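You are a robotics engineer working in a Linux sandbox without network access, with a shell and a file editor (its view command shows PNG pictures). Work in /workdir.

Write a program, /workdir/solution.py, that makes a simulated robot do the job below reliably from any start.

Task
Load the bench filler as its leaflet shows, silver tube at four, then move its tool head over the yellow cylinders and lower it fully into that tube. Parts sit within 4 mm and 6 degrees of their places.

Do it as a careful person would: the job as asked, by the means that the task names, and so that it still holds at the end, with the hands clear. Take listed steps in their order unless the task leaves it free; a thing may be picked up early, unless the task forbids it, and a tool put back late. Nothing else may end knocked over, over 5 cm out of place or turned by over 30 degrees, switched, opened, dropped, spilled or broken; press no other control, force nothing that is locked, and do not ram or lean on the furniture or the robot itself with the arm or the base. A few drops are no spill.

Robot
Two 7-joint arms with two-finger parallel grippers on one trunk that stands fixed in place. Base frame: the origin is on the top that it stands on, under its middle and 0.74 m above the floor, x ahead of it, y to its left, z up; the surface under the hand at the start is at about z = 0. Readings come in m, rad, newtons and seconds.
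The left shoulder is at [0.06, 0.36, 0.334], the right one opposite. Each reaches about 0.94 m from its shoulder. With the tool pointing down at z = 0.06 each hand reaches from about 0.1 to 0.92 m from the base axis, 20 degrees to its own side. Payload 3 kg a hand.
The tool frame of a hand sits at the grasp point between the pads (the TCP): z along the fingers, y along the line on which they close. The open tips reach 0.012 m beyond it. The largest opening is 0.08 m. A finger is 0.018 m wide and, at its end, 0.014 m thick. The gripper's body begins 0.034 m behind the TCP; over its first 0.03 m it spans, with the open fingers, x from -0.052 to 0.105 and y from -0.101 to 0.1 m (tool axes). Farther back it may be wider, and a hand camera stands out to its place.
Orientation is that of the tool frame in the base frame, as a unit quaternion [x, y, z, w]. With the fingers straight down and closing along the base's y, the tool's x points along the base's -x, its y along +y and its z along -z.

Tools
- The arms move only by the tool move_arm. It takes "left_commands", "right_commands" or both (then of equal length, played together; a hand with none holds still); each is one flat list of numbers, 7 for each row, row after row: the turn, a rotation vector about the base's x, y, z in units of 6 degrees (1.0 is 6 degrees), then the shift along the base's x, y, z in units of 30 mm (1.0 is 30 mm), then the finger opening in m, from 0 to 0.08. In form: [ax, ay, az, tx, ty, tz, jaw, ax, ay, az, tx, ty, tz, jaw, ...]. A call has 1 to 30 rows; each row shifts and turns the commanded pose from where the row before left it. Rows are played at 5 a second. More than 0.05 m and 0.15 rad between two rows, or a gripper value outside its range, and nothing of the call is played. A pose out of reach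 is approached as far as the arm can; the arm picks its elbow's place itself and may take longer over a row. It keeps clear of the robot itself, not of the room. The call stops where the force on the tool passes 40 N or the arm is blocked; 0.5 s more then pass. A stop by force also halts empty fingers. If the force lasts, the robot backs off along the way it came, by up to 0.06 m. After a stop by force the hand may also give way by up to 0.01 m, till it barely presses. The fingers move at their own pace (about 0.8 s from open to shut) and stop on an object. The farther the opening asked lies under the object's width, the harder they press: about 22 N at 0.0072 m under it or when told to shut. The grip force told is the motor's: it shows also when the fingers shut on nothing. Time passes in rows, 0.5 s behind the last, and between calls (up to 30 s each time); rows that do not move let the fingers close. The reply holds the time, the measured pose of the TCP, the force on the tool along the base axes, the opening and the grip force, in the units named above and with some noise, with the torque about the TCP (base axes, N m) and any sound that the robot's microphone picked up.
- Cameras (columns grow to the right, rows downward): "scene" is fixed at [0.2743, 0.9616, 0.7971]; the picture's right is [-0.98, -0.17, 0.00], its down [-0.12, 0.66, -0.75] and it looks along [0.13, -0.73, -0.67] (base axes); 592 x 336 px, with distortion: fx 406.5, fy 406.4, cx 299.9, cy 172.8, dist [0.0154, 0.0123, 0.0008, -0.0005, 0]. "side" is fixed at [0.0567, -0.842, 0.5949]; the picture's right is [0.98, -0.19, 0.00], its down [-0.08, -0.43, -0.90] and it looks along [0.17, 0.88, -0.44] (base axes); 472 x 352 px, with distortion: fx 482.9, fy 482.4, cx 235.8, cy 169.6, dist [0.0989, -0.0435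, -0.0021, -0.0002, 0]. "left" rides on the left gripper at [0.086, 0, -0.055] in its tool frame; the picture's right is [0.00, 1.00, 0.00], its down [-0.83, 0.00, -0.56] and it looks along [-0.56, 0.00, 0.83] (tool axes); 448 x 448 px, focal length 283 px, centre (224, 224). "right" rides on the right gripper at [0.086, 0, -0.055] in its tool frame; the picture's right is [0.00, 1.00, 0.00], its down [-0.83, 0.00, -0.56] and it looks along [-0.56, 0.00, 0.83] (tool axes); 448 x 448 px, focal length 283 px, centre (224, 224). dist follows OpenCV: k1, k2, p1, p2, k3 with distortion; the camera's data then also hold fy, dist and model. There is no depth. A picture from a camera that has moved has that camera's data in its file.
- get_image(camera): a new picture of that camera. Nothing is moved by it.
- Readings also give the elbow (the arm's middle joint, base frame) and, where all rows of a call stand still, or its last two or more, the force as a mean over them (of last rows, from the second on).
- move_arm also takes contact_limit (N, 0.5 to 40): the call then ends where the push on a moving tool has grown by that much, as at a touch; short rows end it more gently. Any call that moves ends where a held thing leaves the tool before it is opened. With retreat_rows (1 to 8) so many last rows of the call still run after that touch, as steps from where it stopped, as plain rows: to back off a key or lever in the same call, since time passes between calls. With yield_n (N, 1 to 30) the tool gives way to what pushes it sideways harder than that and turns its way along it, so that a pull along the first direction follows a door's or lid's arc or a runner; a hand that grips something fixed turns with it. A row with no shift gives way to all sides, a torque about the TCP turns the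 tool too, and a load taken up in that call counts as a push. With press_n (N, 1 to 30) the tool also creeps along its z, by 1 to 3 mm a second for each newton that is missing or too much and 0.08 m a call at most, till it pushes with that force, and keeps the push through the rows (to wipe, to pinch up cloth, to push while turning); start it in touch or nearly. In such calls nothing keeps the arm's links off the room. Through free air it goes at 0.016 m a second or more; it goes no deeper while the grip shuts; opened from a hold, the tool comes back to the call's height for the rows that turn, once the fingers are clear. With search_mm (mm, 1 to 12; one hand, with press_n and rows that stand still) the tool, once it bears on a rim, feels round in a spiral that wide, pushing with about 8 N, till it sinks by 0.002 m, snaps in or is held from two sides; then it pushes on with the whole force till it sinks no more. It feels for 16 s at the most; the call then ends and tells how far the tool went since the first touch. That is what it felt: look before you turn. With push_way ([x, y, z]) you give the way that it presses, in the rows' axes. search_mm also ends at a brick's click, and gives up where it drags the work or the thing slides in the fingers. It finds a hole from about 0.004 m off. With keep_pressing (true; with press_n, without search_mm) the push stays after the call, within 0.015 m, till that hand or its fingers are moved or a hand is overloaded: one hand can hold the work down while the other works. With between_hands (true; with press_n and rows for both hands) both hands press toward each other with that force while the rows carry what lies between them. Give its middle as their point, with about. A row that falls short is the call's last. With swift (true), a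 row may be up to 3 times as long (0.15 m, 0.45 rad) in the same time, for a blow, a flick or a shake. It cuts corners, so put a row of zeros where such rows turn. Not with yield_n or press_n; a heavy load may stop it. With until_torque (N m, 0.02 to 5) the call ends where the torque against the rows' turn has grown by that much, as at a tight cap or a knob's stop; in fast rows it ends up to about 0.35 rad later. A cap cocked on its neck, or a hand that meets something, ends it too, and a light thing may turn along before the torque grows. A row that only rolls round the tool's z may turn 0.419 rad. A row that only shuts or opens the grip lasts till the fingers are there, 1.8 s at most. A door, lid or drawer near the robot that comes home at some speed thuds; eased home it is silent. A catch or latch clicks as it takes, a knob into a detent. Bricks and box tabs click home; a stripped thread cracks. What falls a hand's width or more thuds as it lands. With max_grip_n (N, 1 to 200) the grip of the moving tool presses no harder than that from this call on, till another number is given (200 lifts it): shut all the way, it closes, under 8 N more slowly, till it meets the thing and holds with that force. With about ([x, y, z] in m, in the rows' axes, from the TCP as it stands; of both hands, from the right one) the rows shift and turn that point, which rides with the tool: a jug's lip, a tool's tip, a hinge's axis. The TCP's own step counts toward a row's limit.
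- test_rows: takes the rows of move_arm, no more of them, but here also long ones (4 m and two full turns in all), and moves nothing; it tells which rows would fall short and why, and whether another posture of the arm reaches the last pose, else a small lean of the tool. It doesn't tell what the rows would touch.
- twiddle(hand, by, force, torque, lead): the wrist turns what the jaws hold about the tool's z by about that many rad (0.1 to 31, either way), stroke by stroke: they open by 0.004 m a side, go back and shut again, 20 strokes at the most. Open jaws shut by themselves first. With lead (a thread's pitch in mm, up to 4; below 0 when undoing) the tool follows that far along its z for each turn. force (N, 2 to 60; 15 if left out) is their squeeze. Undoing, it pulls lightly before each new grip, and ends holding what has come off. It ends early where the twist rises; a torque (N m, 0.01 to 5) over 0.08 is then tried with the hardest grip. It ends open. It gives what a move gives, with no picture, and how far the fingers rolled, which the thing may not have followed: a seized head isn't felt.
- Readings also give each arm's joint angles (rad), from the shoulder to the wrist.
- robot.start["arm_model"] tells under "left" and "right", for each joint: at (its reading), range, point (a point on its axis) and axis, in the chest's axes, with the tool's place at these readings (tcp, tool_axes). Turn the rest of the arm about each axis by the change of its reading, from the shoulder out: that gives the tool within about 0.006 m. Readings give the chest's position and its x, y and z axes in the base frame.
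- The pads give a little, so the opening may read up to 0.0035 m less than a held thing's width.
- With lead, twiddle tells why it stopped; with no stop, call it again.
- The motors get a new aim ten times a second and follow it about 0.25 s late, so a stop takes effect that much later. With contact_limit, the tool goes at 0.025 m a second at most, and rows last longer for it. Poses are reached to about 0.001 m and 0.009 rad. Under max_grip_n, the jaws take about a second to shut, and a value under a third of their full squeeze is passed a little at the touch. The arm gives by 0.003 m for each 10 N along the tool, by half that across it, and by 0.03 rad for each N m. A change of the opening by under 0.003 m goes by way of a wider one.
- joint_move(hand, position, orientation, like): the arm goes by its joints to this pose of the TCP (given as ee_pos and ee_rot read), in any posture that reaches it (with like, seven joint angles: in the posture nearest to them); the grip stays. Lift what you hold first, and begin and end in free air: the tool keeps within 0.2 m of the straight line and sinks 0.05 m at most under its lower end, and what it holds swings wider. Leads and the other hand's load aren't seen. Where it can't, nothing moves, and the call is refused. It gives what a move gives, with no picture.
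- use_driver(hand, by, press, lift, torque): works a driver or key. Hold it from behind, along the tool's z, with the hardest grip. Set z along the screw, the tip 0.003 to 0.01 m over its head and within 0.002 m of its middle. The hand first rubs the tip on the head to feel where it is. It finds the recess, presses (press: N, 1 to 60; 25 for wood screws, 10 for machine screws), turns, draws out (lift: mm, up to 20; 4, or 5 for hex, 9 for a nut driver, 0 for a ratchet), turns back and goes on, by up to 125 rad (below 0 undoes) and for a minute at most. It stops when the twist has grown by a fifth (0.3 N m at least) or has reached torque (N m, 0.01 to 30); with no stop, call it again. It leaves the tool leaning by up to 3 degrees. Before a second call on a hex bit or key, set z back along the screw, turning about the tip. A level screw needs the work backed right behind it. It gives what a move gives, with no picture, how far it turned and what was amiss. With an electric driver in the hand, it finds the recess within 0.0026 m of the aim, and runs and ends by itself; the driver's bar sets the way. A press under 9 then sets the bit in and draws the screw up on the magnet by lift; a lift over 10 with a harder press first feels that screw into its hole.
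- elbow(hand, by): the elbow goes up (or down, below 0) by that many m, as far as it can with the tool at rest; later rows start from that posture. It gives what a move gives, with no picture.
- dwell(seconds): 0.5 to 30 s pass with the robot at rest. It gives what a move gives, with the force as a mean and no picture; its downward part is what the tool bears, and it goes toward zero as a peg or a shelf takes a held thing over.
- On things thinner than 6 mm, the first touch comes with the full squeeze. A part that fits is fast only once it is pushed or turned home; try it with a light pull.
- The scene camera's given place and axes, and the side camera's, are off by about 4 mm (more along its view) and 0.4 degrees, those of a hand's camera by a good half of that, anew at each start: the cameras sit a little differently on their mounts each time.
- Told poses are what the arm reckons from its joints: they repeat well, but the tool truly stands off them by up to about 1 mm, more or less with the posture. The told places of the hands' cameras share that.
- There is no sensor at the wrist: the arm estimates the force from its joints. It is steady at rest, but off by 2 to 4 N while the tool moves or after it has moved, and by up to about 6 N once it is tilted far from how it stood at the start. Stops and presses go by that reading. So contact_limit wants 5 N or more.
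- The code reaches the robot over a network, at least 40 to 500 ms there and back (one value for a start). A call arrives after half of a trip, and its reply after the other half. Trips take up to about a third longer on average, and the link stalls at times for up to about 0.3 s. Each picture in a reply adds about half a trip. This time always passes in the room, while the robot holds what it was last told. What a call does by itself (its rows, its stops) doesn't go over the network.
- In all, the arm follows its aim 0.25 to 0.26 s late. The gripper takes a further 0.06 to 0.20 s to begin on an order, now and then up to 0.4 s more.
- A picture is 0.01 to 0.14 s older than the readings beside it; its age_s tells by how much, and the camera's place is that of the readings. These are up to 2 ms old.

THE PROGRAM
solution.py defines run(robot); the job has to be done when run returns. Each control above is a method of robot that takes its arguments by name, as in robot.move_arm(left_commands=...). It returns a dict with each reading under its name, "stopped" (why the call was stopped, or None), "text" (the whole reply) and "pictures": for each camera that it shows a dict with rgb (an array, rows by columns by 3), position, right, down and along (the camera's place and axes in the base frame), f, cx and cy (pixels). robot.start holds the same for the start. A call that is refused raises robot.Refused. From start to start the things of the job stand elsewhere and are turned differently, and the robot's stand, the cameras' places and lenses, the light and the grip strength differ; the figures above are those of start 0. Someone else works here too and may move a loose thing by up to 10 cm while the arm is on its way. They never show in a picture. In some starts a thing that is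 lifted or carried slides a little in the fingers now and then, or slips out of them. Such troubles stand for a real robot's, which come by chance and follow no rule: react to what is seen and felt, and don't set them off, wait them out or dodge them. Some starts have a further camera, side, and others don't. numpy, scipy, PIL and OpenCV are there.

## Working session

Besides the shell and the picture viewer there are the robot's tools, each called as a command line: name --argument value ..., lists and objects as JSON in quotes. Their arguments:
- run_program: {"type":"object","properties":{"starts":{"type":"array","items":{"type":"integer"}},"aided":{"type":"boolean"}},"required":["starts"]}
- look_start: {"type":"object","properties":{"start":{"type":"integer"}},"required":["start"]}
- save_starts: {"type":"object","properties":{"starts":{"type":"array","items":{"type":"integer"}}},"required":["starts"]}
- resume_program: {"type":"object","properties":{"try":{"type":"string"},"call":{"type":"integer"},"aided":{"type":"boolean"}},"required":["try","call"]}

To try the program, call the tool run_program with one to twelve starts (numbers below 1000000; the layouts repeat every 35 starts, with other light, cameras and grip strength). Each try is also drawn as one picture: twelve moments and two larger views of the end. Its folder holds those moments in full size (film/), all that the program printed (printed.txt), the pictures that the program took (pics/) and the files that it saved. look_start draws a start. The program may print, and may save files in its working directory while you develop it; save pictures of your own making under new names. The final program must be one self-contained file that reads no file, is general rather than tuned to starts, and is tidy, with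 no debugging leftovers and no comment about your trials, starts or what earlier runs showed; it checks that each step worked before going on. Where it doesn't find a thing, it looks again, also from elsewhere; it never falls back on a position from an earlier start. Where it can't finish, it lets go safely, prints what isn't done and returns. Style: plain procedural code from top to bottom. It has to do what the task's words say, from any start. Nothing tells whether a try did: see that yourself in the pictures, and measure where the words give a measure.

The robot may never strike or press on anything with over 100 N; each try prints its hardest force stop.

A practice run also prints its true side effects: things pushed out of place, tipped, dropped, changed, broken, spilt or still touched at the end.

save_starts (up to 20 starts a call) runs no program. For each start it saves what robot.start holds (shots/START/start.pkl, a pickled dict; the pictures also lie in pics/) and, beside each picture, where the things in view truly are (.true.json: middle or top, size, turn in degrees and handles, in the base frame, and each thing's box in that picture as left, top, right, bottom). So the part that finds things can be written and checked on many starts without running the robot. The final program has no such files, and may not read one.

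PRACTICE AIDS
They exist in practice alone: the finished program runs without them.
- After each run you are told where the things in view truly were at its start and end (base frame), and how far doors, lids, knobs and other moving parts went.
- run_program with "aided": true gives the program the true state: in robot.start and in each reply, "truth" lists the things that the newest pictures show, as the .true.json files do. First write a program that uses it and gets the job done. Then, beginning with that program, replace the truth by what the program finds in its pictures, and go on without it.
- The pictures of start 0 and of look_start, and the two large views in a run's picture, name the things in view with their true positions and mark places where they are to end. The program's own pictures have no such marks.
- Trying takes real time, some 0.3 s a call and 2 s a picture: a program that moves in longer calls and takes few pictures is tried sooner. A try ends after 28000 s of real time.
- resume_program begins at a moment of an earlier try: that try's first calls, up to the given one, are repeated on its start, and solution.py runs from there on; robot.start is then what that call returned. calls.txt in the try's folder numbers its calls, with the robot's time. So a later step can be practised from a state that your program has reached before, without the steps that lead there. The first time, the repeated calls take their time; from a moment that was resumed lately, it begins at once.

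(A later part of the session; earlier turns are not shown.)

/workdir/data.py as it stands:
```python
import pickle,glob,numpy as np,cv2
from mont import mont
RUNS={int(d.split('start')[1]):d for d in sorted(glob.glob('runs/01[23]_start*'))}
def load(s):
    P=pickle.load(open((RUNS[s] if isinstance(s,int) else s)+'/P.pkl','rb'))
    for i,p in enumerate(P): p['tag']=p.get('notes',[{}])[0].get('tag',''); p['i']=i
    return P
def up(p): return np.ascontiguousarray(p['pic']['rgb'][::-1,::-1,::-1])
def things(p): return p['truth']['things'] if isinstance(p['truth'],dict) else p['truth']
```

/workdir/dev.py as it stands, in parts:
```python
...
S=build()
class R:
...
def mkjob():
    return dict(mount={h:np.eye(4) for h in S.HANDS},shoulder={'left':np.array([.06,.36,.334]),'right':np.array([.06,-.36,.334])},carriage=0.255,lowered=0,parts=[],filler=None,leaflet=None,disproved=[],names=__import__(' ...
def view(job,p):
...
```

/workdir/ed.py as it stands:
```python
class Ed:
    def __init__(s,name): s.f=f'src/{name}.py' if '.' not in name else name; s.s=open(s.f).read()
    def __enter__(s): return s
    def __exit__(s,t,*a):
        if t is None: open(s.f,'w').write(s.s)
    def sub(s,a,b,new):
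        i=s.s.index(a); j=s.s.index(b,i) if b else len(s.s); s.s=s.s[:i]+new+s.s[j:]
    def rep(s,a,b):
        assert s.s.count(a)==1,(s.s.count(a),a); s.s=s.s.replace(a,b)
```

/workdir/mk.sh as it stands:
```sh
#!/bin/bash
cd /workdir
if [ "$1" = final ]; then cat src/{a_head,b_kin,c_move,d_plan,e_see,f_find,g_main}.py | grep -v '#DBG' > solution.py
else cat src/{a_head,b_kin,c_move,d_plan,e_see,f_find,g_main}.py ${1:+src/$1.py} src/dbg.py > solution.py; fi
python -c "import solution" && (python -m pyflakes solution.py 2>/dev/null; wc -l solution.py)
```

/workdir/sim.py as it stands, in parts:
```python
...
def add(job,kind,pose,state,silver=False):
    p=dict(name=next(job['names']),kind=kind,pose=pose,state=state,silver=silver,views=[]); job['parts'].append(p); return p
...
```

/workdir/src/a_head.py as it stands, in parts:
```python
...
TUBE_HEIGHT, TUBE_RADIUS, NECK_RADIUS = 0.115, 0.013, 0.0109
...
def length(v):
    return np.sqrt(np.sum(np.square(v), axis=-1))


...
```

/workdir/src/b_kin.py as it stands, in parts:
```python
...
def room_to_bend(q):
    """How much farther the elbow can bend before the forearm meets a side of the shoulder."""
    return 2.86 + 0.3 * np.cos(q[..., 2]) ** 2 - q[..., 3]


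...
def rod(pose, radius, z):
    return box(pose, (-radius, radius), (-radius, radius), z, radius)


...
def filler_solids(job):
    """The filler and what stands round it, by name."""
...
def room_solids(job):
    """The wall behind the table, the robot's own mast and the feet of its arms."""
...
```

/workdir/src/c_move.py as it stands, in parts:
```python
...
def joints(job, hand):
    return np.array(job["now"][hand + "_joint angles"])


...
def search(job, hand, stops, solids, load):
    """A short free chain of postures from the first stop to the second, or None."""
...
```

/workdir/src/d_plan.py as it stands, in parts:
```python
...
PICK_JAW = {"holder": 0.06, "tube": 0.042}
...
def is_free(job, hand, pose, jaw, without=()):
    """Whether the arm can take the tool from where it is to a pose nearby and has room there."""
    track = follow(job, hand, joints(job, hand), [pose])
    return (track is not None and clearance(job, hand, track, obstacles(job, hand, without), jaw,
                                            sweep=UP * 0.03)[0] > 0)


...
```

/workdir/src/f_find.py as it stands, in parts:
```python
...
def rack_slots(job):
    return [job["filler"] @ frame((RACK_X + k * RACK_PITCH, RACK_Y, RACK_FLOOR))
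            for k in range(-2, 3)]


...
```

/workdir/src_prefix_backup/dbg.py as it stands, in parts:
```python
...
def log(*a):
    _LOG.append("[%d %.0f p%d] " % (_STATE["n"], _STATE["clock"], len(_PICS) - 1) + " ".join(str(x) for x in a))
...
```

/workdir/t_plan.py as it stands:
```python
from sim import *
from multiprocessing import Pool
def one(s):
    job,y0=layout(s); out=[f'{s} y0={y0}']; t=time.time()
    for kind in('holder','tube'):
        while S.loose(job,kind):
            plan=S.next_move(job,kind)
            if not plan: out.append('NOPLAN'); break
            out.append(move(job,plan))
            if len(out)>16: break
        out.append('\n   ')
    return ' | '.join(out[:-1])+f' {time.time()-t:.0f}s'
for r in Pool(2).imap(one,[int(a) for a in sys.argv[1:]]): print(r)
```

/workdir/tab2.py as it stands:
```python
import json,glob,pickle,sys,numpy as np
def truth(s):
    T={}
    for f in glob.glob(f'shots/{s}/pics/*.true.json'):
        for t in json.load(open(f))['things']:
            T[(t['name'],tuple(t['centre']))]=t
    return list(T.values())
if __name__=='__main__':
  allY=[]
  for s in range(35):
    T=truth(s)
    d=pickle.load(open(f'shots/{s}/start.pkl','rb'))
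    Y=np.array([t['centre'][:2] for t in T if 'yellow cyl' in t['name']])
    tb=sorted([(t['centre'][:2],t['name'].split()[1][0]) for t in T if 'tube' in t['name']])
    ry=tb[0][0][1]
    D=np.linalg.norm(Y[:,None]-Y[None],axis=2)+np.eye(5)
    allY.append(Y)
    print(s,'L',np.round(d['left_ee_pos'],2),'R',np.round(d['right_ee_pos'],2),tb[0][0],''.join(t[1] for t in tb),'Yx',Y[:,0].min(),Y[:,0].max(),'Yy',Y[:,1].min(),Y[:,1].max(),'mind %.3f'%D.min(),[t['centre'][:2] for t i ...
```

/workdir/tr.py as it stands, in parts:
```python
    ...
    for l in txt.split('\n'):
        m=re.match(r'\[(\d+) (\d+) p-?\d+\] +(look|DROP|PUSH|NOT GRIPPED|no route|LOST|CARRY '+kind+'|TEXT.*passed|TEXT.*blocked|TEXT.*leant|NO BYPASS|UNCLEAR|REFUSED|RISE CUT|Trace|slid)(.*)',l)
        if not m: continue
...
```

```bash
cd /workdir; cat src/f_find.py
```

```text
# ---------------------------------------------------------------- finding the parts

HEIGHT = {"holder": HOLDER_HEIGHT, "tube": TUBE_HEIGHT}
INSIDE = {"holder": lathe((0.022, 0.008), (0.015, 0.03), (0.015, 0.045), (0.015, 0.06))[::5],
          "tube": lathe(*[(0.005, z) for z in np.linspace(0.01, 0.11, 11)])[::10]}
LYING = {"holder": frame(UP * 0.025, turn(1, np.pi / 2 + 0.09)) @ frame(-UP * HOLDER_HEIGHT / 2),
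         "tube": frame(UP * TUBE_RADIUS, turn(1, np.pi / 2)) @ frame(-UP * TUBE_HEIGHT / 2)}
FLOORS = {"rack": RACK_TOP, "tray": NEST_RIM, "strip": NEST_FLOOR, "plate": PLATE_TOP}
LIKELY, SURE, CERTAIN = 0.4, 0.48, 0.7
DULLEST_SILVER, GLOSSY, BRIGHTEST_BLACK = 0.62, 0.7, 0.77
END_FOR_END = frame(UP * TUBE_HEIGHT, turn(0, np.pi))

# For each way that a part may rest: how far it may be off a guess, and its score's handicap.
STATES = {"seated": ([0.001, 0.001, 2e-5, 0.002, 0.002, 0.01], 0.0),
          "standing": ([0.008, 0.008, 5e-5, 0.001, 0.001, 0.3], 0.08),
          "lying": ([0.008, 0.008, 1e-4, 0.002, 0.002, 0.3], 0.12),
          "free": ([0.008, 0.008, 0.008, 0.2, 0.2, 0.2], 0.22)}

# For a held part: its shape, how far it may be off, and by how much equal fits may differ.
HELD = {"holder": ("holder", [0.004, 0.0007, 0.005, 0.015, 0.1, 0.05], 0.0),
        "tube": ("held tube", [0.001, 0.0005, 0.005, 0.008, 0.1, 0.05], 0.08)}
SLIGHT_SWINGS = (0, -0.05, 0.05, -0.13, 0.13, -0.28, 0.28)
WIDE_SWINGS = np.outer(np.arange(0.4, 1.7, 0.14), (-1, 1)).ravel()

# The room that a tube takes in a picture, with its nearest shadow.
HALO = lathe(*[(TUBE_RADIUS + 0.003, z) for z in np.linspace(-0.003, TUBE_HEIGHT + 0.003, 12)])[::3]


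def parts_of(job, kind):
    return [part for part in job["parts"] if part["kind"] == kind]


def is_known(job, part):
    return any(other is part for other in job["parts"])


def forget(job, part):
    job["parts"] = [other for other in job["parts"] if other is not part]
    job["last seen"] = middle_of(part["kind"], part["pose"])
    log("  forget", part["kind"], part["name"], job["last seen"])  #DBG


def middle_of(kind, pose):
    return apply(pose, UP * HEIGHT[kind] / 2)


def seat(filler, kind, nest):
    return filler @ frame((0, NEST_Y[nest], NEST_FLOOR + BORE_FLOOR * (kind == "tube")))


def rack_slots(job):
    return [job["filler"] @ frame((RACK_X + k * RACK_PITCH, RACK_Y, RACK_FLOOR))
            for k in range(-2, 3)]


def sockets(job, kind):
    """All places that are made for a part to stand in."""
    return [seat(job["filler"], kind, nest) for nest in NEST_Y] + rack_slots(job) * (kind == "tube")


def aligned(kind, target, pose):
    """The target, turned about its axis as near to the pose as the part's symmetry allows."""
    rot = target[:3, :3].T @ pose[:3, :3]
    spin = np.arctan2(rot[1, 0] - rot[0, 1], rot[0, 0] + rot[1, 1])
    if kind == "holder":
        spin = np.round(spin / (np.pi / 2)) * np.pi / 2
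    return target @ frame(rot=turn(2, spin))


def nests_for(part):
    return [nest for nest in NEST_Y
            if part["kind"] == "holder" or part["silver"] == (nest == SILVER_NEST)]


def seated_at(job, part):
    """The nest in which a part sits as it should, or None."""
    for nest in nests_for(part):
        place = aligned(part["kind"], seat(job["filler"], part["kind"], nest), part["pose"])
        shift, swing = difference(place, part["pose"])
        if length(shift[:2]) < 0.0045 and abs(shift[2]) < 0.002 and length(swing) < 0.07:
            return nest
    return None


def loose(job, kind):
    return [part for part in parts_of(job, kind) if seated_at(job, part) is None]


def unfilled(job, kind):
    return sorted(set(NEST_Y) - {seated_at(job, part) for part in parts_of(job, kind)})


def part_at(job, kind, pose):
    """The known part that takes up a place, or None."""
    for part in parts_of(job, kind):
        if distance(part_solids(part)[0], middle_of(kind, pose)) < 0.35 * WIDTH[kind]:
            return part
    return None


def in_front(job, views, points, without=()):
    """The solids that may hide some of a part near the points."""
    lines = np.array([np.linspace(view["pose"][:3, 3], points, 25, axis=-2) for view in views])
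    return [solid for solid in scenery(job, ["hoses", *without])
            if np.any(distance(solid, lines) < np.linspace(0.02, 0.09, 25))]


def shows(view, kind, pose, solids, share):
    """Whether a part would lie within the picture, with that share of it unhidden."""
    points = apply(pose, INSIDE[kind])
    return (in_picture(view, project(view, points)).all()
            and visible(view, points, solids).mean() > share)


def shine(views, pose, solids):
    """The brightness of a tube's side against that of its surroundings."""
    light = []
    for view in views:
        side = unit(apply(inverse(pose), view["pose"][:3, 3]) * [1, 1, 0]) * TUBE_RADIUS
        points = apply(pose, np.vstack([turn(2, (-0.6, 0, 0.6)) @ side + UP * z
                                        for z in np.linspace(0.008, 0.105, 14)]))
        pixels = project(view, points[visible(view, points, solids)])
        light += list(sample(view["light"], pixels) / view["white"])
    return np.median(light or [0])


def on_table(job, point):
    return -0.14 < point[0] < WALL_X + 0.02 and -1.1 < apply(inverse(job["filler"]), point)[1] < 0.85


def floor_at(job, point):
    """The height of the table under a point, or of the rack, tray or plate that stands there."""
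    solids, low = filler_solids(job), point * [1, 1, 0] + UP * 0.004
    return next((top for name, top in FLOORS.items() if distance(solids[name], low) < 0), 0.0)


def over_floor(job, view, pixel, height):
    """The first point on a line of sight that is no more than a height over the floor there."""
    for floor in FLOORS.values():
        point = on_level(view, pixel, floor + height)
        if floor_at(job, point) >= floor:
            return point
    return on_level(view, pixel, height)


def unrest(kind, pose, solids):
    """By how far a part would be sunk into something, or be unborne on one side of its middle."""
    body = part_balls(kind, pose)
    gap = np.min([body[:, 2]] + [distance(s, body[:, :3]) for s in solids], axis=0) - body[:, 3]
    along = (body[:, :2] - middle_of(kind, pose)[:2]) @ unit(pose[:2, 2])
    return max(-0.004 - gap.min(), gap[along > -0.015].min(), gap[along < 0.015].min())


def shoulder(view, pose, solids):
    """How much more the gloss breaks at a tube's shoulder than near its foot, from -1 to 1."""
    side = turn(2, np.linspace(-1, 1, 9)) @ unit(apply(inverse(pose), view["pose"][:3, 3]) * [1, 1, 0])
    heights = np.arange(0.083, 0.104, 0.0015)
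    points = apply(pose, 0.012 * side + np.array([heights, TUBE_HEIGHT - heights])[..., None, None] * UP)
    light = sample(view["light"], project(view, points))
    breaks = np.abs(light[:, 2:] - light[:, :-2]).mean(axis=2).max(axis=1) + 0.01
    top, foot = np.where([visible(view, row[::4, 4], solids).all() for row in points], breaks, 0.05)
    return np.clip(np.log(top / foot), -1, 1)


def judge(views, kind, guess, state, solids):
    """A part near a guess, as far off it as its state allows, with a score of up to 1."""
    spread, handicap = STATES[state]
    middle = middle_of(kind, guess)
    reach = max((spread[0] + 0.003) * views[0]["f"] / length(middle - views[0]["pose"][:3, 3]), 5)
    shape = "sunk holder" if (kind, state) == ("holder", "seated") else kind
    if kind == "tube" and state != "seated" and shine(views, guess, solids) > GLOSSY:
        shape = "glossy tube"
    pose, share = fit(views, shape, guess, spread, solids, (*np.geomspace(reach, 4, 4), 3, 3),
                      inverse(guess) @ frame(middle))
    inside = apply(pose, INSIDE[kind])
    yellow = np.concatenate([sample(view["yellow"], project(view, inside[visible(view, inside, solids)]))
                             for view in views]) > HUE + 0.07
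    share *= np.sum(yellow == (kind == "holder")) / max(len(yellow), 0.3 * len(inside))
    if state != "seated":
        share *= (min(1, 0.6 + 0.5 * len(yellow) / len(inside))
                  - np.interp(unrest(kind, pose, solids), (0.002, 0.01), (0, 0.4)))
    if kind == "tube":
        share += 0.1 * np.mean([shoulder(view, pose, solids) for view in views])
    return {"kind": kind, "pose": pose, "state": state, "score": share - handicap / len(views) ** 0.5}


def best_of(views, kind, guesses, solids):
    """The part that fits best of (pose, state) guesses; a good fit spares the unlikelier states."""
    best = None
    for guess, state in sorted(guesses, key=lambda guess: STATES[guess[1]][1]):
        if not best or state == best["state"] or best["score"] < 1 - 1.7 * STATES[state][1] / len(views) ** 0.5:
            part = judge(views, kind, guess, state, solids)
            if not best or part["score"] > best["score"]:
                best = part
    return best


def locate(job, views, kind, guesses, solids):
    """The part that fits the pictures best at the place of some guesses."""
    near = [(socket, "seated") for socket in sockets(job, kind)
            if length(middle_of(kind, socket) - middle_of(kind, guesses[0][0])) < 0.03]
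    part = best_of(views, kind, near + [guess for guess in guesses if guess[1] != "seated"], solids)
    middle = middle_of(kind, part["pose"])
    flat = frame((*middle[:2], floor_at(job, middle)),
                 turn(2, np.arctan2(part["pose"][1, 2], part["pose"][0, 2]))) @ LYING[kind]
    if abs(tilt(part["pose"]) - tilt(flat)) < 0.1 and abs(middle - middle_of(kind, flat))[2] < 0.004:
        part.update(pose=flat, state="lying")
    if part["score"] > 0.3: log("  locate", kind, len(views), part["state"], "%.2f" % part["score"], against(kind, part["pose"]))  #DBG
    return part


def laid(kind, middle, heading, lean):
    """The pose of a part whose axis leans from the upright toward a heading."""
    return frame(middle, turn(2, heading) @ turn(1, lean)) @ frame(-UP * HEIGHT[kind] / 2)


def paint(image, view, points, value):
    """Fills the piece of the image that points span."""
    if len(points):
        cv2.fillConvexPoly(image, cv2.convexHull(project(view, points).astype(np.int32)), value)


def is_new(job, kind, pose):
    """Whether no part is known at a place, and none has been sought there in vain."""
    return not part_at(job, kind, pose) and all(length(middle_of(kind, pose) - place) > 0.005
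                                                for place in job["disproved"])


def holder_poses(job, view, pixel):
    """The (pose, state) guesses for a holder whose middle is seen at a pixel."""
    return [(laid("holder", over_floor(job, view, pixel, height), heading, lean), state)
            for state, lean, height, headings in (("standing", 0, 0.035, (0, 30, 60)),
                                                  ("lying", 1.66, 0.025, range(0, 360, 30)),
                                                  ("free", 0.15, 0.035, range(0, 360, 90)),
                                                  ("free", 1.57, 0.025, range(0, 360, 30)),
                                                  ("free", 0.7, 0.035, range(0, 360, 45)))
            for heading in np.radians(headings)]


def holder_guesses(job, view):
    """The guesses for each yellow patch that no known holder accounts for."""
    mask = np.uint8(ndimage.binary_fill_holes(view["yellow"] > HUE + 0.07))
    for _ in range(8):
        for part, corners in itertools.product(parts_of(job, "holder"), HOLDER_PIECES):
            paint(mask, view, apply(part["pose"], corners * [1.1, 1.1, 1]), 0)
        depth = cv2.distanceTransform(np.pad(mask, 1), cv2.DIST_L2, 5)[1:-1, 1:-1]
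        pixel = peaks_of(cv2.GaussianBlur(depth, (0, 0), 3), 3, 1)[0]
        point = on_level(view, pixel, HOLDER_HEIGHT / 2)
        radius = depth[pixel[1], pixel[0]]
        if radius < 5:
            return
        cv2.circle(mask, pixel.tolist(), int(1.5 * radius), 0, -1)
        if radius * length(point - view["pose"][:3, 3]) / view["f"] > 0.015 and on_table(job, point):
            yield holder_poses(job, view, pixel)


def find_holders(job, view):
    """Adds the holders that the picture shows and that are not known yet."""
    for guesses in holder_guesses(job, view):
        solids = in_front(job, [view], middle_of("holder", guesses[0][0]))
        guesses = [(pose, state) for pose, state in guesses
                   if not part_at(job, "holder", pose) and shows(view, "holder", pose, solids, 0.3)]
        part = guesses and locate(job, [view], "holder", guesses, solids)
        if (part and part["score"] > SURE and is_new(job, "holder", part["pose"])
                and shows(view, "holder", part["pose"], solids, 0.3)):
            job["parts"].append({**part, "name": next(job["names"]), "views": []})


def compared(view, before):
    """The view with what has changed since an earlier one from there: above 0 where it has."""
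    corners = block((100, 350), (200, 400), [0])[:, :2]
    warp = cv2.getPerspectiveTransform(np.float32(corners),
                                       np.float32(project(view, on_level(before, corners, 0.03))))
    old = cv2.warpPerspective(before["colour"], warp, view["light"].shape[::-1],
                              borderMode=cv2.BORDER_REPLICATE)
    exposure = np.median(view["colour"] / (old + 1e-3))
    old, new = np.minimum([old * exposure, view["colour"]], min(exposure, 1) * np.sqrt(2))
    change = np.maximum(new - cv2.dilate(old, None), cv2.erode(old, None) - new).max(axis=2)
    change = np.log(np.maximum(cv2.GaussianBlur(np.maximum(change, 0), (0, 0), 2.5), 0.02) / 0.04)
    return {**view, "change": change}


def unexplained(job, view):
    """The view without the changes at places where a known tube is or was."""
    change, bare = view["change"].copy(), {**job, "parts": parts_of(job, "holder")}
    for pose in rack_slots(job) + [tube["pose"] for tube in parts_of(job, "tube")]:
        points = apply(pose, HALO)
        covered = hidden(view["pose"][:3, 3], points, in_front(bare, [view], middle_of("tube", pose)))
        paint(change, view, points[~covered], 0)
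    return {**view, "change": change}


def novelty(views, points, solids):
    """For each point, how strongly the pictures tell that a tube has come to lie round it."""
    flat = points.reshape(-1, 3)
    room = np.min([flat[:, 2]] + [distance(solid, flat) for solid in solids], axis=0)
    change = sum(sample(view["change"], project(view, flat)) * visible(view, flat, solids)
                 for view in views)
    return (change - 300 * np.clip(TUBE_RADIUS - 0.002 - room, 0, 0.015)).reshape(points.shape[:-1])


def trace(job, views, middle, solids):
    """The middle and the axis of the tube-long line near a point along which most has changed."""
    axis, random = np.zeros(3), job["random"]
    for swing, along, aside in ((1, 0.05, 0), (0.3, 0.025, 0.005), (0.15, 0.012, 0.003), (0.06, 0.006, 0.002)):
        axes = unit(axis + random.normal(0, swing, (400, 3)))
        middles = middle + axes * random.uniform(-along, along, (400, 1)) + random.normal(0, aside, (400, 3))
        lines = np.linspace(middles - 0.052 * axes, middles + 0.052 * axes, 9)
        best = np.argmax(novelty(views, lines, solids).sum(axis=0))
        middle, axis = middles[best], axes[best]
    return middle, axis


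def tube_poses(job, view, middle, axis):
    """The (pose, state) guesses that look about like a tube with this middle and this axis."""
    sight, pixel = unit(middle - view["pose"][:3, 3]), project(view, middle)
    low, level = over_floor(job, view, pixel, TUBE_RADIUS), np.cross(np.cross(axis, sight), UP)
    tries = [(middle, axis, "free"), (middle, -axis, "free"), (low, level, "lying"), (low, -level, "lying"),
             (over_floor(job, view, pixel, TUBE_HEIGHT / 2), UP, "standing")]
    return [(laid("tube", point, np.arctan2(y, x), np.arctan2(np.hypot(x, y), z)), state)
            for point, (x, y, z), state in tries]


def tube_places(job, views):
    """(middle, axis, is a socket) where a tube may be: free sockets, then where most has changed."""
    for socket in sockets(job, "tube")[::-1]:
        if not part_at(job, "tube", socket):
            yield middle_of("tube", socket), UP, True
    views = [unexplained(job, view) for view in views]
    seeds = np.vstack([on_level(view, peaks, height) for view in views
                       for peaks in [peaks_of(view["change"], 11, 20)]
                       for height in np.arange(TUBE_RADIUS, 0.16, 0.006)])
    promise = novelty(views, seeds, in_front(job, views, seeds[::40]))
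    for _ in range(10):
        if promise.max() > 0.5:
            seed = seeds[np.argmax(promise)]
            middle, axis = trace(job, views, seed, in_front(job, views, seed))
            line = np.linspace(middle - axis * TUBE_HEIGHT / 2, middle + axis * TUBE_HEIGHT / 2, 12)
            promise[length(seeds[:, None] - np.vstack([line, seed])).min(axis=1) < 0.025] = 0
            yield middle, axis, False


def tube_at(job, views, middle, axis, is_socket):
    """The tube that fits best at a place, in the pictures that show it most plainly, or None."""
    def plainness(view):
        sight = middle - view["pose"][:3, 3]
        share = visible(view, middle + np.outer(np.linspace(-0.05, 0.05, 12), axis), solids).mean()
        return share * (0.3 + length(np.cross(unit(sight), axis))) / length(sight)

    solids = in_front(job, views, middle)
    views = [view for view in sorted(views, key=plainness, reverse=True)[:4] if plainness(view) > 0.5]
    if not views:
        return None
    guesses = tube_poses(job, views[0], middle, axis)
    tube = locate(job, views, "tube", guesses[:1] if is_socket else guesses, solids)
    for along in ([0], (-0.02, -0.01, 0.01, 0.02)):
        if tube["state"] != "seated" and 0.3 < tube["score"] < 0.88:
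            middle, axis = middle_of("tube", tube["pose"]), tube["pose"][:3, 2]
            guesses = [guess for shift in along for guess in tube_poses(job, views[0], middle + shift * axis, axis)
                       if shift == 0 or guess[1] == tube["state"]]
            tube = max(tube, locate(job, views, "tube", guesses, solids), key=lambda tube: tube["score"])
    return {**tube, "views": views, "shine": shine(views, tube["pose"], solids)}


def find_tubes(job, views):
    """Adds the missing tubes that the lookouts' pictures show; returns whether all are certain."""
    shades, found = [tube["silver"] for tube in parts_of(job, "tube")], []
    least = DULLEST_SILVER if shades.count(False) == len(NEST_Y) - 1 else 0
    most = BRIGHTEST_BLACK if any(shades) else np.inf
    while len(shades + found) < len(NEST_Y):
        tubes = []
        for tube in filter(None, (tube_at(job, views, *place) for place in tube_places(job, views))):
            if tube["score"] > LIKELY and is_new(job, "tube", tube["pose"]):
                tube.update(name=next(job["names"]), silver=False)
                tube["score"] -= 0.2 * (not least < tube["shine"] < most)
                tubes.append(tube)
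                if tube["score"] > CERTAIN:
                    break
        if not tubes:
            break
        found.append(max(tubes, key=lambda tube: tube["score"]))
        job["parts"].append(found[-1])
    complete = len(shades + found) == len(NEST_Y)
    if found and not any(shades):
        brightest = max(found, key=lambda tube: min(tube["shine"], 0.85) + 0.1 * tube["score"])
        brightest["silver"] = bool(complete or brightest["shine"] > BRIGHTEST_BLACK)
    for t in found: log("  FOUND", t["name"], t["state"], len(t["views"]), "%.2f shine %.2f" % (t["score"], t["shine"]), t["silver"], middle_of("tube", t["pose"]))  #DBG
    return complete and all(tube["score"] > CERTAIN and len(tube["views"]) > 1 for tube in found)


def review(job, view, parts):
    """Measures anew those of the parts that should be in plain view, or forgets them."""
    for part in parts:
        kind, pose, state = part["kind"], part["pose"], part["state"]
        views = [view] + part["views"] * (state != "seated")
        solids = in_front(job, views, middle_of(kind, pose), [part["name"]])
        if not shows(view, kind, pose, solids, 0.45):
            continue
        if state == "seated" and seated_at(job, part):
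            log("  check", kind, seated_at(job, part), "%.2f" % judge(views, kind, pose, state, solids)["score"])  #DBG
            if judge(views, kind, pose, state, solids)["score"] > LIKELY:
                continue
        guesses = [(pose, state), (pose, "free")]
        if kind == "holder":
            guesses += holder_poses(job, view, project(view, middle_of(kind, pose)))
        elif len(views) > 1:
            guesses.append((pose @ END_FOR_END, state))
        found = locate(job, views, kind, guesses, solids)
        if found["score"] > (SURE if len(views) == 1 else LIKELY):
            part.update(found)
        else:
            forget(job, part)
            job["disproved"].append(job["last seen"])


def fit_held(job, view, kind, pose, tcp):
    """A held part's pose, where it may have slid or swung between the pads.

    Of fits that are about as good, the one that assumes the least swing is taken.
    """
    def swung(swing, slide=0.0):
        return shifted(nudged(pads, [0, 0, 0, 0, swing, 0]), -UP * slide) @ inverse(pivot)

    shape, spread, as_good = HELD[kind]
    axes = np.column_stack([np.cross(tcp[:3, 1], pose[:3, 2]), tcp[:3, 1], pose[:3, 2]])
    pads = frame(tcp[:3, 3], Rotation.from_matrix(axes).as_matrix())
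    solids, pivot = in_front(job, [view], middle_of(kind, pose)), inverse(pose) @ pads
    fits = [fit([view], shape, pose, [2e-4, 2e-4, 0.002, 0.002, 0.002, 0.01], solids, (6, 4, 3, 3), pivot)]
    for swings, handicap in [(SLIGHT_SWINGS, 0)] + [(WIDE_SWINGS, 0.05)] * (kind == "tube"):
        for slide, swing in itertools.product((0, 0.006, 0.014), swings):
            found, share = fit([view], shape, swung(swing, slide), spread, solids, (16, 11, 7, 4, 3, 3), pivot)
            fits.append((found, share - handicap))
        best = max(share for _, share in fits)
        if best > CERTAIN:
            break
    found = fits[0][0] if fits[0][1] > best - as_good else next(f for f, share in fits if share > best - 0.02)
    log("  held share %.2f" % best, "change", *[v.round(1) for v in np.array(difference(pose, found)) * [[1000], [57.3]]], against(kind, found))  #DBG
    return found if best > 0.35 else pose
```

```bash
cd /workdir; cat > t67.py <<'E'
from sim import *
import re,glob
Q=[];R=[]
for f in sorted(glob.glob('runs/0[123]*_start*/log.txt')):
    for l in open(f):
        m=re.search(r' jm (\w+) .*qerr (\S+) (\[.*\])',l)
        if m: Q.append((eval(m[3]),float(m[2]),f[5:17]))
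        m=re.search(r' refused (\w+) (\[.*\]) (\[.*\])',l)
        if m: R.append((eval(m[2]),eval(m[3]),f[5:17]))
print(len(Q),len(R))
Q.sort(key=lambda a:S.room_to_bend(np.array(a[0])))
for q,e,f in Q[:25]: print('%.3f'%S.room_to_bend(np.array(q)),np.round(q,2),e,f)
print()
seen=set()
for a,b,f in R:
    if S.length(np.subtract(a,b))<0.5 and tuple(b) not in seen:
        seen.add(tuple(b)); print('%.3f'%S.room_to_bend(np.array(b)),b,'from %.2f'%S.length(np.subtract(a,b)),f)
E
python t67.py; python - <<'E'
from tab2 import truth
import collections
D=collections.defaultdict(list)
for s in range(35):
    T=truth(s); D[round([t for t in T if 'tube' in t['name']][0]['centre'][1]-0.12,2)].append(s)
print(dict(D))
E
```

```text
8155 110
-0.130 [-1.62 -1.48  1.3   3.01  1.3   1.51 -2.54] 0.113 025_start26/
-0.126 [ 2.39  0.51 -1.44  2.99  1.68 -0.09  0.25] 0.04 025_start26/
-0.124 [-1.52 -1.45  1.25  3.01  1.03  1.66 -0.88] 0.006 025_start26/
-0.123 [-1.51 -1.39  1.22  3.02  1.    1.6  -0.86] 0.04 025_start26/
-0.123 [-1.61 -1.5   1.27  3.01  1.05  1.69 -0.97] 0.072 025_start26/
-0.122 [-1.52 -1.37  1.22  3.02  1.    1.58 -0.87] 0.019 025_start26/
-0.121 [ 2.18  0.58 -1.29  3.    1.97 -0.06  0.19] 0.03 025_start26/
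-0.121 [-1.51 -1.48  1.26  3.01  1.05  1.69 -0.87] 0.011 025_start26/
-0.121 [-1.51 -1.38  1.22  3.02  1.    1.6  -0.85] 0.049 025_start26/
-0.119 [-1.53 -1.46  1.25  3.01  1.04  1.66 -0.89] 0.025 025_start26/
-0.119 [-1.58 -1.47  1.24  3.01  1.02  1.67 -0.94] 0.004 025_start26/
-0.118 [-1.56 -1.25  1.23  3.01  1.19  1.29 -2.48] 0.069 025_start26/
-0.118 [ 2.2   0.57 -1.31  3.    1.96 -0.07  0.18] 0.026 025_start26/
-0.117 [-1.54 -1.35  1.21  3.01  0.99  1.56 -0.87] 0.014 025_start26/
-0.117 [-1.52 -1.36  1.21  3.01  0.99  1.58 -0.86] 0.043 025_start26/
-0.117 [-1.54 -1.45  1.25  3.01  1.03  1.66 -0.88] 0.024 025_start26/
-0.116 [ 1.1   0.1  -1.25  3.    1.22 -0.04 -0.39] 0.019 029_start4/l
-0.116 [-1.59 -1.38  1.23  3.01  1.    1.58 -0.93] 0.009 025_start26/
-0.115 [-1.57 -1.24  1.23  3.01  1.19  1.29 -2.49] 0.062 025_start26/
-0.115 [-1.57 -1.38  1.23  3.01  1.    1.58 -0.91] 0.067 025_start26/
-0.114 [-1.54 -1.34  1.21  3.01  0.98  1.55 -0.87] 0.007 025_start26/
-0.114 [-1.46 -1.41  1.28  3.    1.01  1.52 -1.31] 0.009 025_start26/
-0.114 [-1.57 -1.37  1.22  3.01  1.    1.58 -0.91] 0.061 025_start26/
-0.099 [-1.57 -1.19  1.23  2.99  1.17  1.24 -2.46] 0.099 025_start26/
-0.096 [-1.54 -1.41  1.18  3.    0.97  1.64 -0.88] 0.003 025_start26/

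-0.060 [-2.02, 0.27, 1.83, 2.94, 2.36, -0.38, 0.63] from 0.49 029_start1/l
-0.045 [-2.01, 0.27, 1.8, 2.92, 2.37, -0.39, 0.64] from 0.03 029_start1/l
-0.046 [-2.0, 0.26, 1.79, 2.92, 2.37, -0.39, 0.64] from 0.01 029_start1/l
-0.036 [-2.0, 0.26, 1.79, 2.91, 2.37, -0.39, 0.64] from 0.01 029_start1/l
-0.016 [-2.01, 0.95, 1.45, 2.88, -1.02, 1.49, 0.62] from 0.45 029_start1/l
-0.018 [-2.06, 0.9, 1.48, 2.88, -0.92, 1.44, 0.61] from 0.13 029_start1/l
-0.013 [-0.32, -1.0, 1.33, 2.89, -2.62, 0.07, -2.5] from 0.27 029_start1/l
0.003 [-0.25, -1.06, 1.36, 2.87, -2.57, -0.01, -2.49] from 0.13 029_start1/l
0.002 [-0.23, -1.08, 1.37, 2.87, -2.56, -0.03, -2.49] from 0.03 029_start1/l
-0.060 [-0.2, 0.99, 1.39, 2.93, -0.9, 1.09, 0.64] from 0.26 029_start10/
-0.028 [-0.21, 0.89, 1.37, 2.9, -0.83, 1.13, 0.63] from 0.13 029_start10/
-0.090 [-1.83, 0.68, 1.6, 2.95, -1.09, 1.3, 0.79] from 0.34 029_start10/
-0.019 [-1.81, 0.69, 1.64, 2.88, -1.08, 1.28, 0.78] from 0.09 029_start10/
-0.037 [-1.2, 0.19, 1.96, 2.94, 2.56, -0.33, 0.24] from 0.38 029_start10/
-0.026 [-1.06, 0.19, 1.86, 2.91, 2.48, -0.34, 0.24] from 0.19 029_start10/
-0.025 [-1.0, 0.19, 1.8, 2.9, 2.44, -0.35, 0.24] from 0.10 029_start10/
-0.011 [2.1, 0.2, -1.74, 2.88, -2.53, -0.35, -1.32] from 0.21 029_start10/
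0.001 [2.11, 0.2, -1.76, 2.87, -2.54, -0.35, -1.32] from 0.03 029_start10/
-0.016 [1.58, 0.08, -1.35, 2.89, -2.24, -0.44, -0.91] from 0.25 029_start10/
-0.020 [1.62, 0.09, -1.39, 2.89, -2.26, -0.44, -0.95] from 0.08 029_start10/
-0.138 [-1.32, 0.79, 1.65, 3.0, -1.12, 1.2, 0.41] from 0.29 029_start10/
-0.037 [-1.34, 0.76, 1.67, 2.9, -1.03, 1.22, 0.36] from 0.14 029_start10/
-0.016 [-1.34, 0.74, 1.68, 2.88, -1.01, 1.22, 0.35] from 0.04 029_start10/
-0.055 [-1.47, 0.28, 1.8, 2.93, 2.35, -0.38, 1.66] from 0.32 029_start4/l
-0.040 [-1.49, 0.27, 1.83, 2.92, 2.36, -0.38, 1.68] from 0.05 029_start4/l
-0.034 [-0.78, 0.1, 1.43, 2.9, 2.74, -0.25, 0.28] from 0.42 029_start8/l
-0.016 [-0.75, 0.11, 1.46, 2.88, 2.65, -0.26, 0.31] from 0.11 029_start8/l
0.097 [0.35, -0.7, -1.08, 2.83, 2.48, -0.55, -0.39] from 0.29 030_start48/
{0.4: [0, 12, 13], 0.45: [1, 2, 4, 5, 7, 8, 9, 11, 16, 19, 20, 21, 22, 23, 24, 26, 28, 31, 32, 33], 0.55: [3, 14, 18, 25, 29, 30, 34], 0.35: [6, 27], 0.5: [10, 15, 17]}
```

```bash
cd /workdir; python - <<'E'
from ed import Ed
with Ed('g_main') as e:
    e.rep('''    if (length(shift) > 0.012 or length(swing) > 0.15
            or not is_free(job, hand, pose, PICK_JAW[kind], [part["name"]])):
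        return False
''','''    if length(shift) > 0.012 or length(swing) > 0.15:
        return False
    if not is_free(job, hand, pose, PICK_JAW[kind], [part["name"]]):
        log("NOT FREE", joints(job, hand))  #DBG
        job["trouble"].append((hand, joints(job, hand)))
        return False
''')
with Ed('b_kin') as e:
    e.rep('''    cost = cost + 4 * np.maximum(0, 1.2 - q[..., 3]) ** 2
''','''    cost = cost + 4 * np.maximum(0, 1.2 - q[..., 3]) ** 2 + 2 * np.maximum(0, 1 - room_to_bend(q) / 0.04) ** 2
''')
    e.rep('''    """All that stands on the table, but for the named pieces and parts."""
    solids = room_solids(job)
    if job["filler"] is not None:
        solids += [s for name, s in filler_solids(job).items() if name not in without]
''','''    """All that stands on the table, but for the named pieces and parts.

    The rack counts as full until the tubes have been looked for.
    """
    solids = room_solids(job)
    if job["filler"] is not None:
        solids += [s for name, s in filler_solids(job).items() if name not in without]
        if not job["lookouts"]:
            solids += [rod(slot, TUBE_RADIUS, (0, TUBE_HEIGHT)) for slot in rack_slots(job)]
''')
E
sed -i "s/disproved=\[\],names/disproved=[],lookouts=[1],names/" dev.py; sed -i "s/|NOT GRIPPED|/|NOT GRIPPED|NOT FREE|/" tr.py; ./mk.sh; time python t_plan.py 0 12 13 6 27 1 10 3
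```

```text
2298 solution.py
0 y0=0.4 | r1.4(77,-30) 0s GEN n2 z7 L35 | r1.5(53,-20) 0s GEN n2 z7 L42 | r1.1(122,-20) 0s GEN n2 z9 L45 | l2.4(-96,10) 0s GEN n1 z7 L33 | l0.8(-163,0) 0s GEN n1 z7 L26 | 
    | l2.9(-150,30) 2s n5 z21 L74 | l2.0(45,-20) 4s n5 z21 L64 | l1.4(135,-30) 2s n4 z21 L58 | l1.4(135,-30) 3s n5 z19 L60 | l1.7(-150,20) 7s n4 z24 L60 34s
12 y0=0.4 | r1.7(-140,-20) 0s GEN n3 z10 L54 | r1.3(52,-20) 0s GEN n1 z7 L37 | r1.1(148,-20) 0s GEN n2 z9 L41 | l2.5(-95,10) 0s GEN n2 z8 L34 | l1.9(-150,10) 0s GEN n2 z9 L32 | 
    | l2.9(-150,30) 2s n5 z21 L74 | l2.0(45,-20) 4s n5 z21 L64 | l1.4(135,-30) 3s n4 z21 L58 | l1.4(135,-30) 3s n5 z19 L60 | l1.7(-150,20) 7s n4 z24 L60 37s
13 y0=0.4 | r1.4(131,-30) 0s GEN n1 z7 L33 | r1.4(57,-20) 0s GEN n2 z7 L36 | r1.2(134,-20) 0s GEN n3 z9 L46 | l2.3(-97,10) 0s GEN n1 z7 L31 | l0.9(8,0) 0s GEN n1 z7 L28 | 
    | l2.9(-150,30) 2s n5 z21 L74 | l2.0(45,-20) 4s n5 z21 L64 | l1.4(135,-30) 3s n4 z21 L58 | l1.4(135,-30) 3s n5 z19 L60 | l1.7(-150,20) 7s n4 z24 L60 36s
6 y0=0.35 | r1.5(123,-30) 0s GEN n1 z7 L38 | r1.4(29,-20) 0s GEN n2 z7 L36 | r1.2(-157,-10) 0s GEN n2 z7 L34 | l2.5(103,-30) 0s GEN n2 z9 L31 | l0.9(-173,0) 0s GEN n1 z7 L23 | 
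    | l1.6(45,-10) 3s n4 z24 L78 | l1.2(60,-30) 4s n5 z19 L64 | l2.5(45,-30) 3s n5 z18 L55 | l1.4(120,-30) 3s n4 z20 L60 | l1.5(-150,20) 4s n4 z24 L60 33s
27 y0=0.35 | r1.9(-158,-20) 0s GEN n3 z10 L53 | r1.6(58,-30) 0s GEN n2 z7 L38 | l2.1(116,-10) 0s GEN n1 z7 L35 | l1.2(144,-20) 0s GEN n2 z7 L29 | l2.1(-118,20) 0s GEN n2 z12 L32 | 
    | l1.6(45,-10) 3s n4 z24 L78 | l1.2(60,-30) 4s n5 z19 L64 | l2.5(45,-30) 3s n5 z18 L55 | l1.4(120,-30) 3s n4 z20 L60 | l1.5(-150,20) 4s n4 z24 L60 32s
1 y0=0.45 | r1.5(79,-20) 0s GEN n1 z7 L32 | r1.2(159,-20) 0s GEN n2 z7 L36 | r1.3(110,-20) 0s GEN n1 z7 L33 | r1.6(49,-30) 0s GEN n2 z8 L35 | r0.8(-44,0) 0s GEN n2 z7 L26 | 
    | l2.1(45,-20) 5s n5 z18 L72 | l1.4(135,-30) 4s n4 z21 L63 | l1.4(120,-30) 3s n5 z21 L58 | l1.3(135,-30) 3s n5 z21 L57 | l1.8(-150,20) 11s n4 z28 L65 39s
10 y0=0.5 | l3.5(15,-20) 0s GEN n2 z9 L50 | r1.8(137,-20) 0s GEN n1 z7 L32 | r0.9(-142,-20) 0s GEN n2 z14 L41 | r1.2(98,-20) 0s GEN n2 z7 L30 | l1.4(4,0) 0s GEN n1 z7 L31 | 
    | l0.9(45,-10) 7s n5 z18 L72 | l1.1(-30,0) 6s n3 z21 L58 | l1.2(135,-30) 4s n5 z21 L58 | l1.2(135,-30) 5s n5 z21 L57 | l2.0(0,-30) 10s n4 z25 L59 47s
3 y0=0.55 | l3.5(126,-20) 0s GEN n3 z7 L55 | l2.2(-168,-20) 0s GEN n2 z10 L46 | l2.0(174,-20) 0s GEN n2 z6 L48 | l1.6(-146,-10) 0s GEN n2 z7 L32 | r3.0(113,30) 0s GEN n2 z9 L31 | 
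    | l1.1(-30,0) 7s n3 z18 L61 | l1.1(135,-20) 7s n5 z18 L60 | l1.1(135,-30) 6s n5 z21 L59 | l1.1(120,-20) 8s n5 z19 L59 | l2.0(-15,-30) 12s n4 z25 L59 62s
real	2m52.344s
user	5m17.552s
sys	0m0.692s
```

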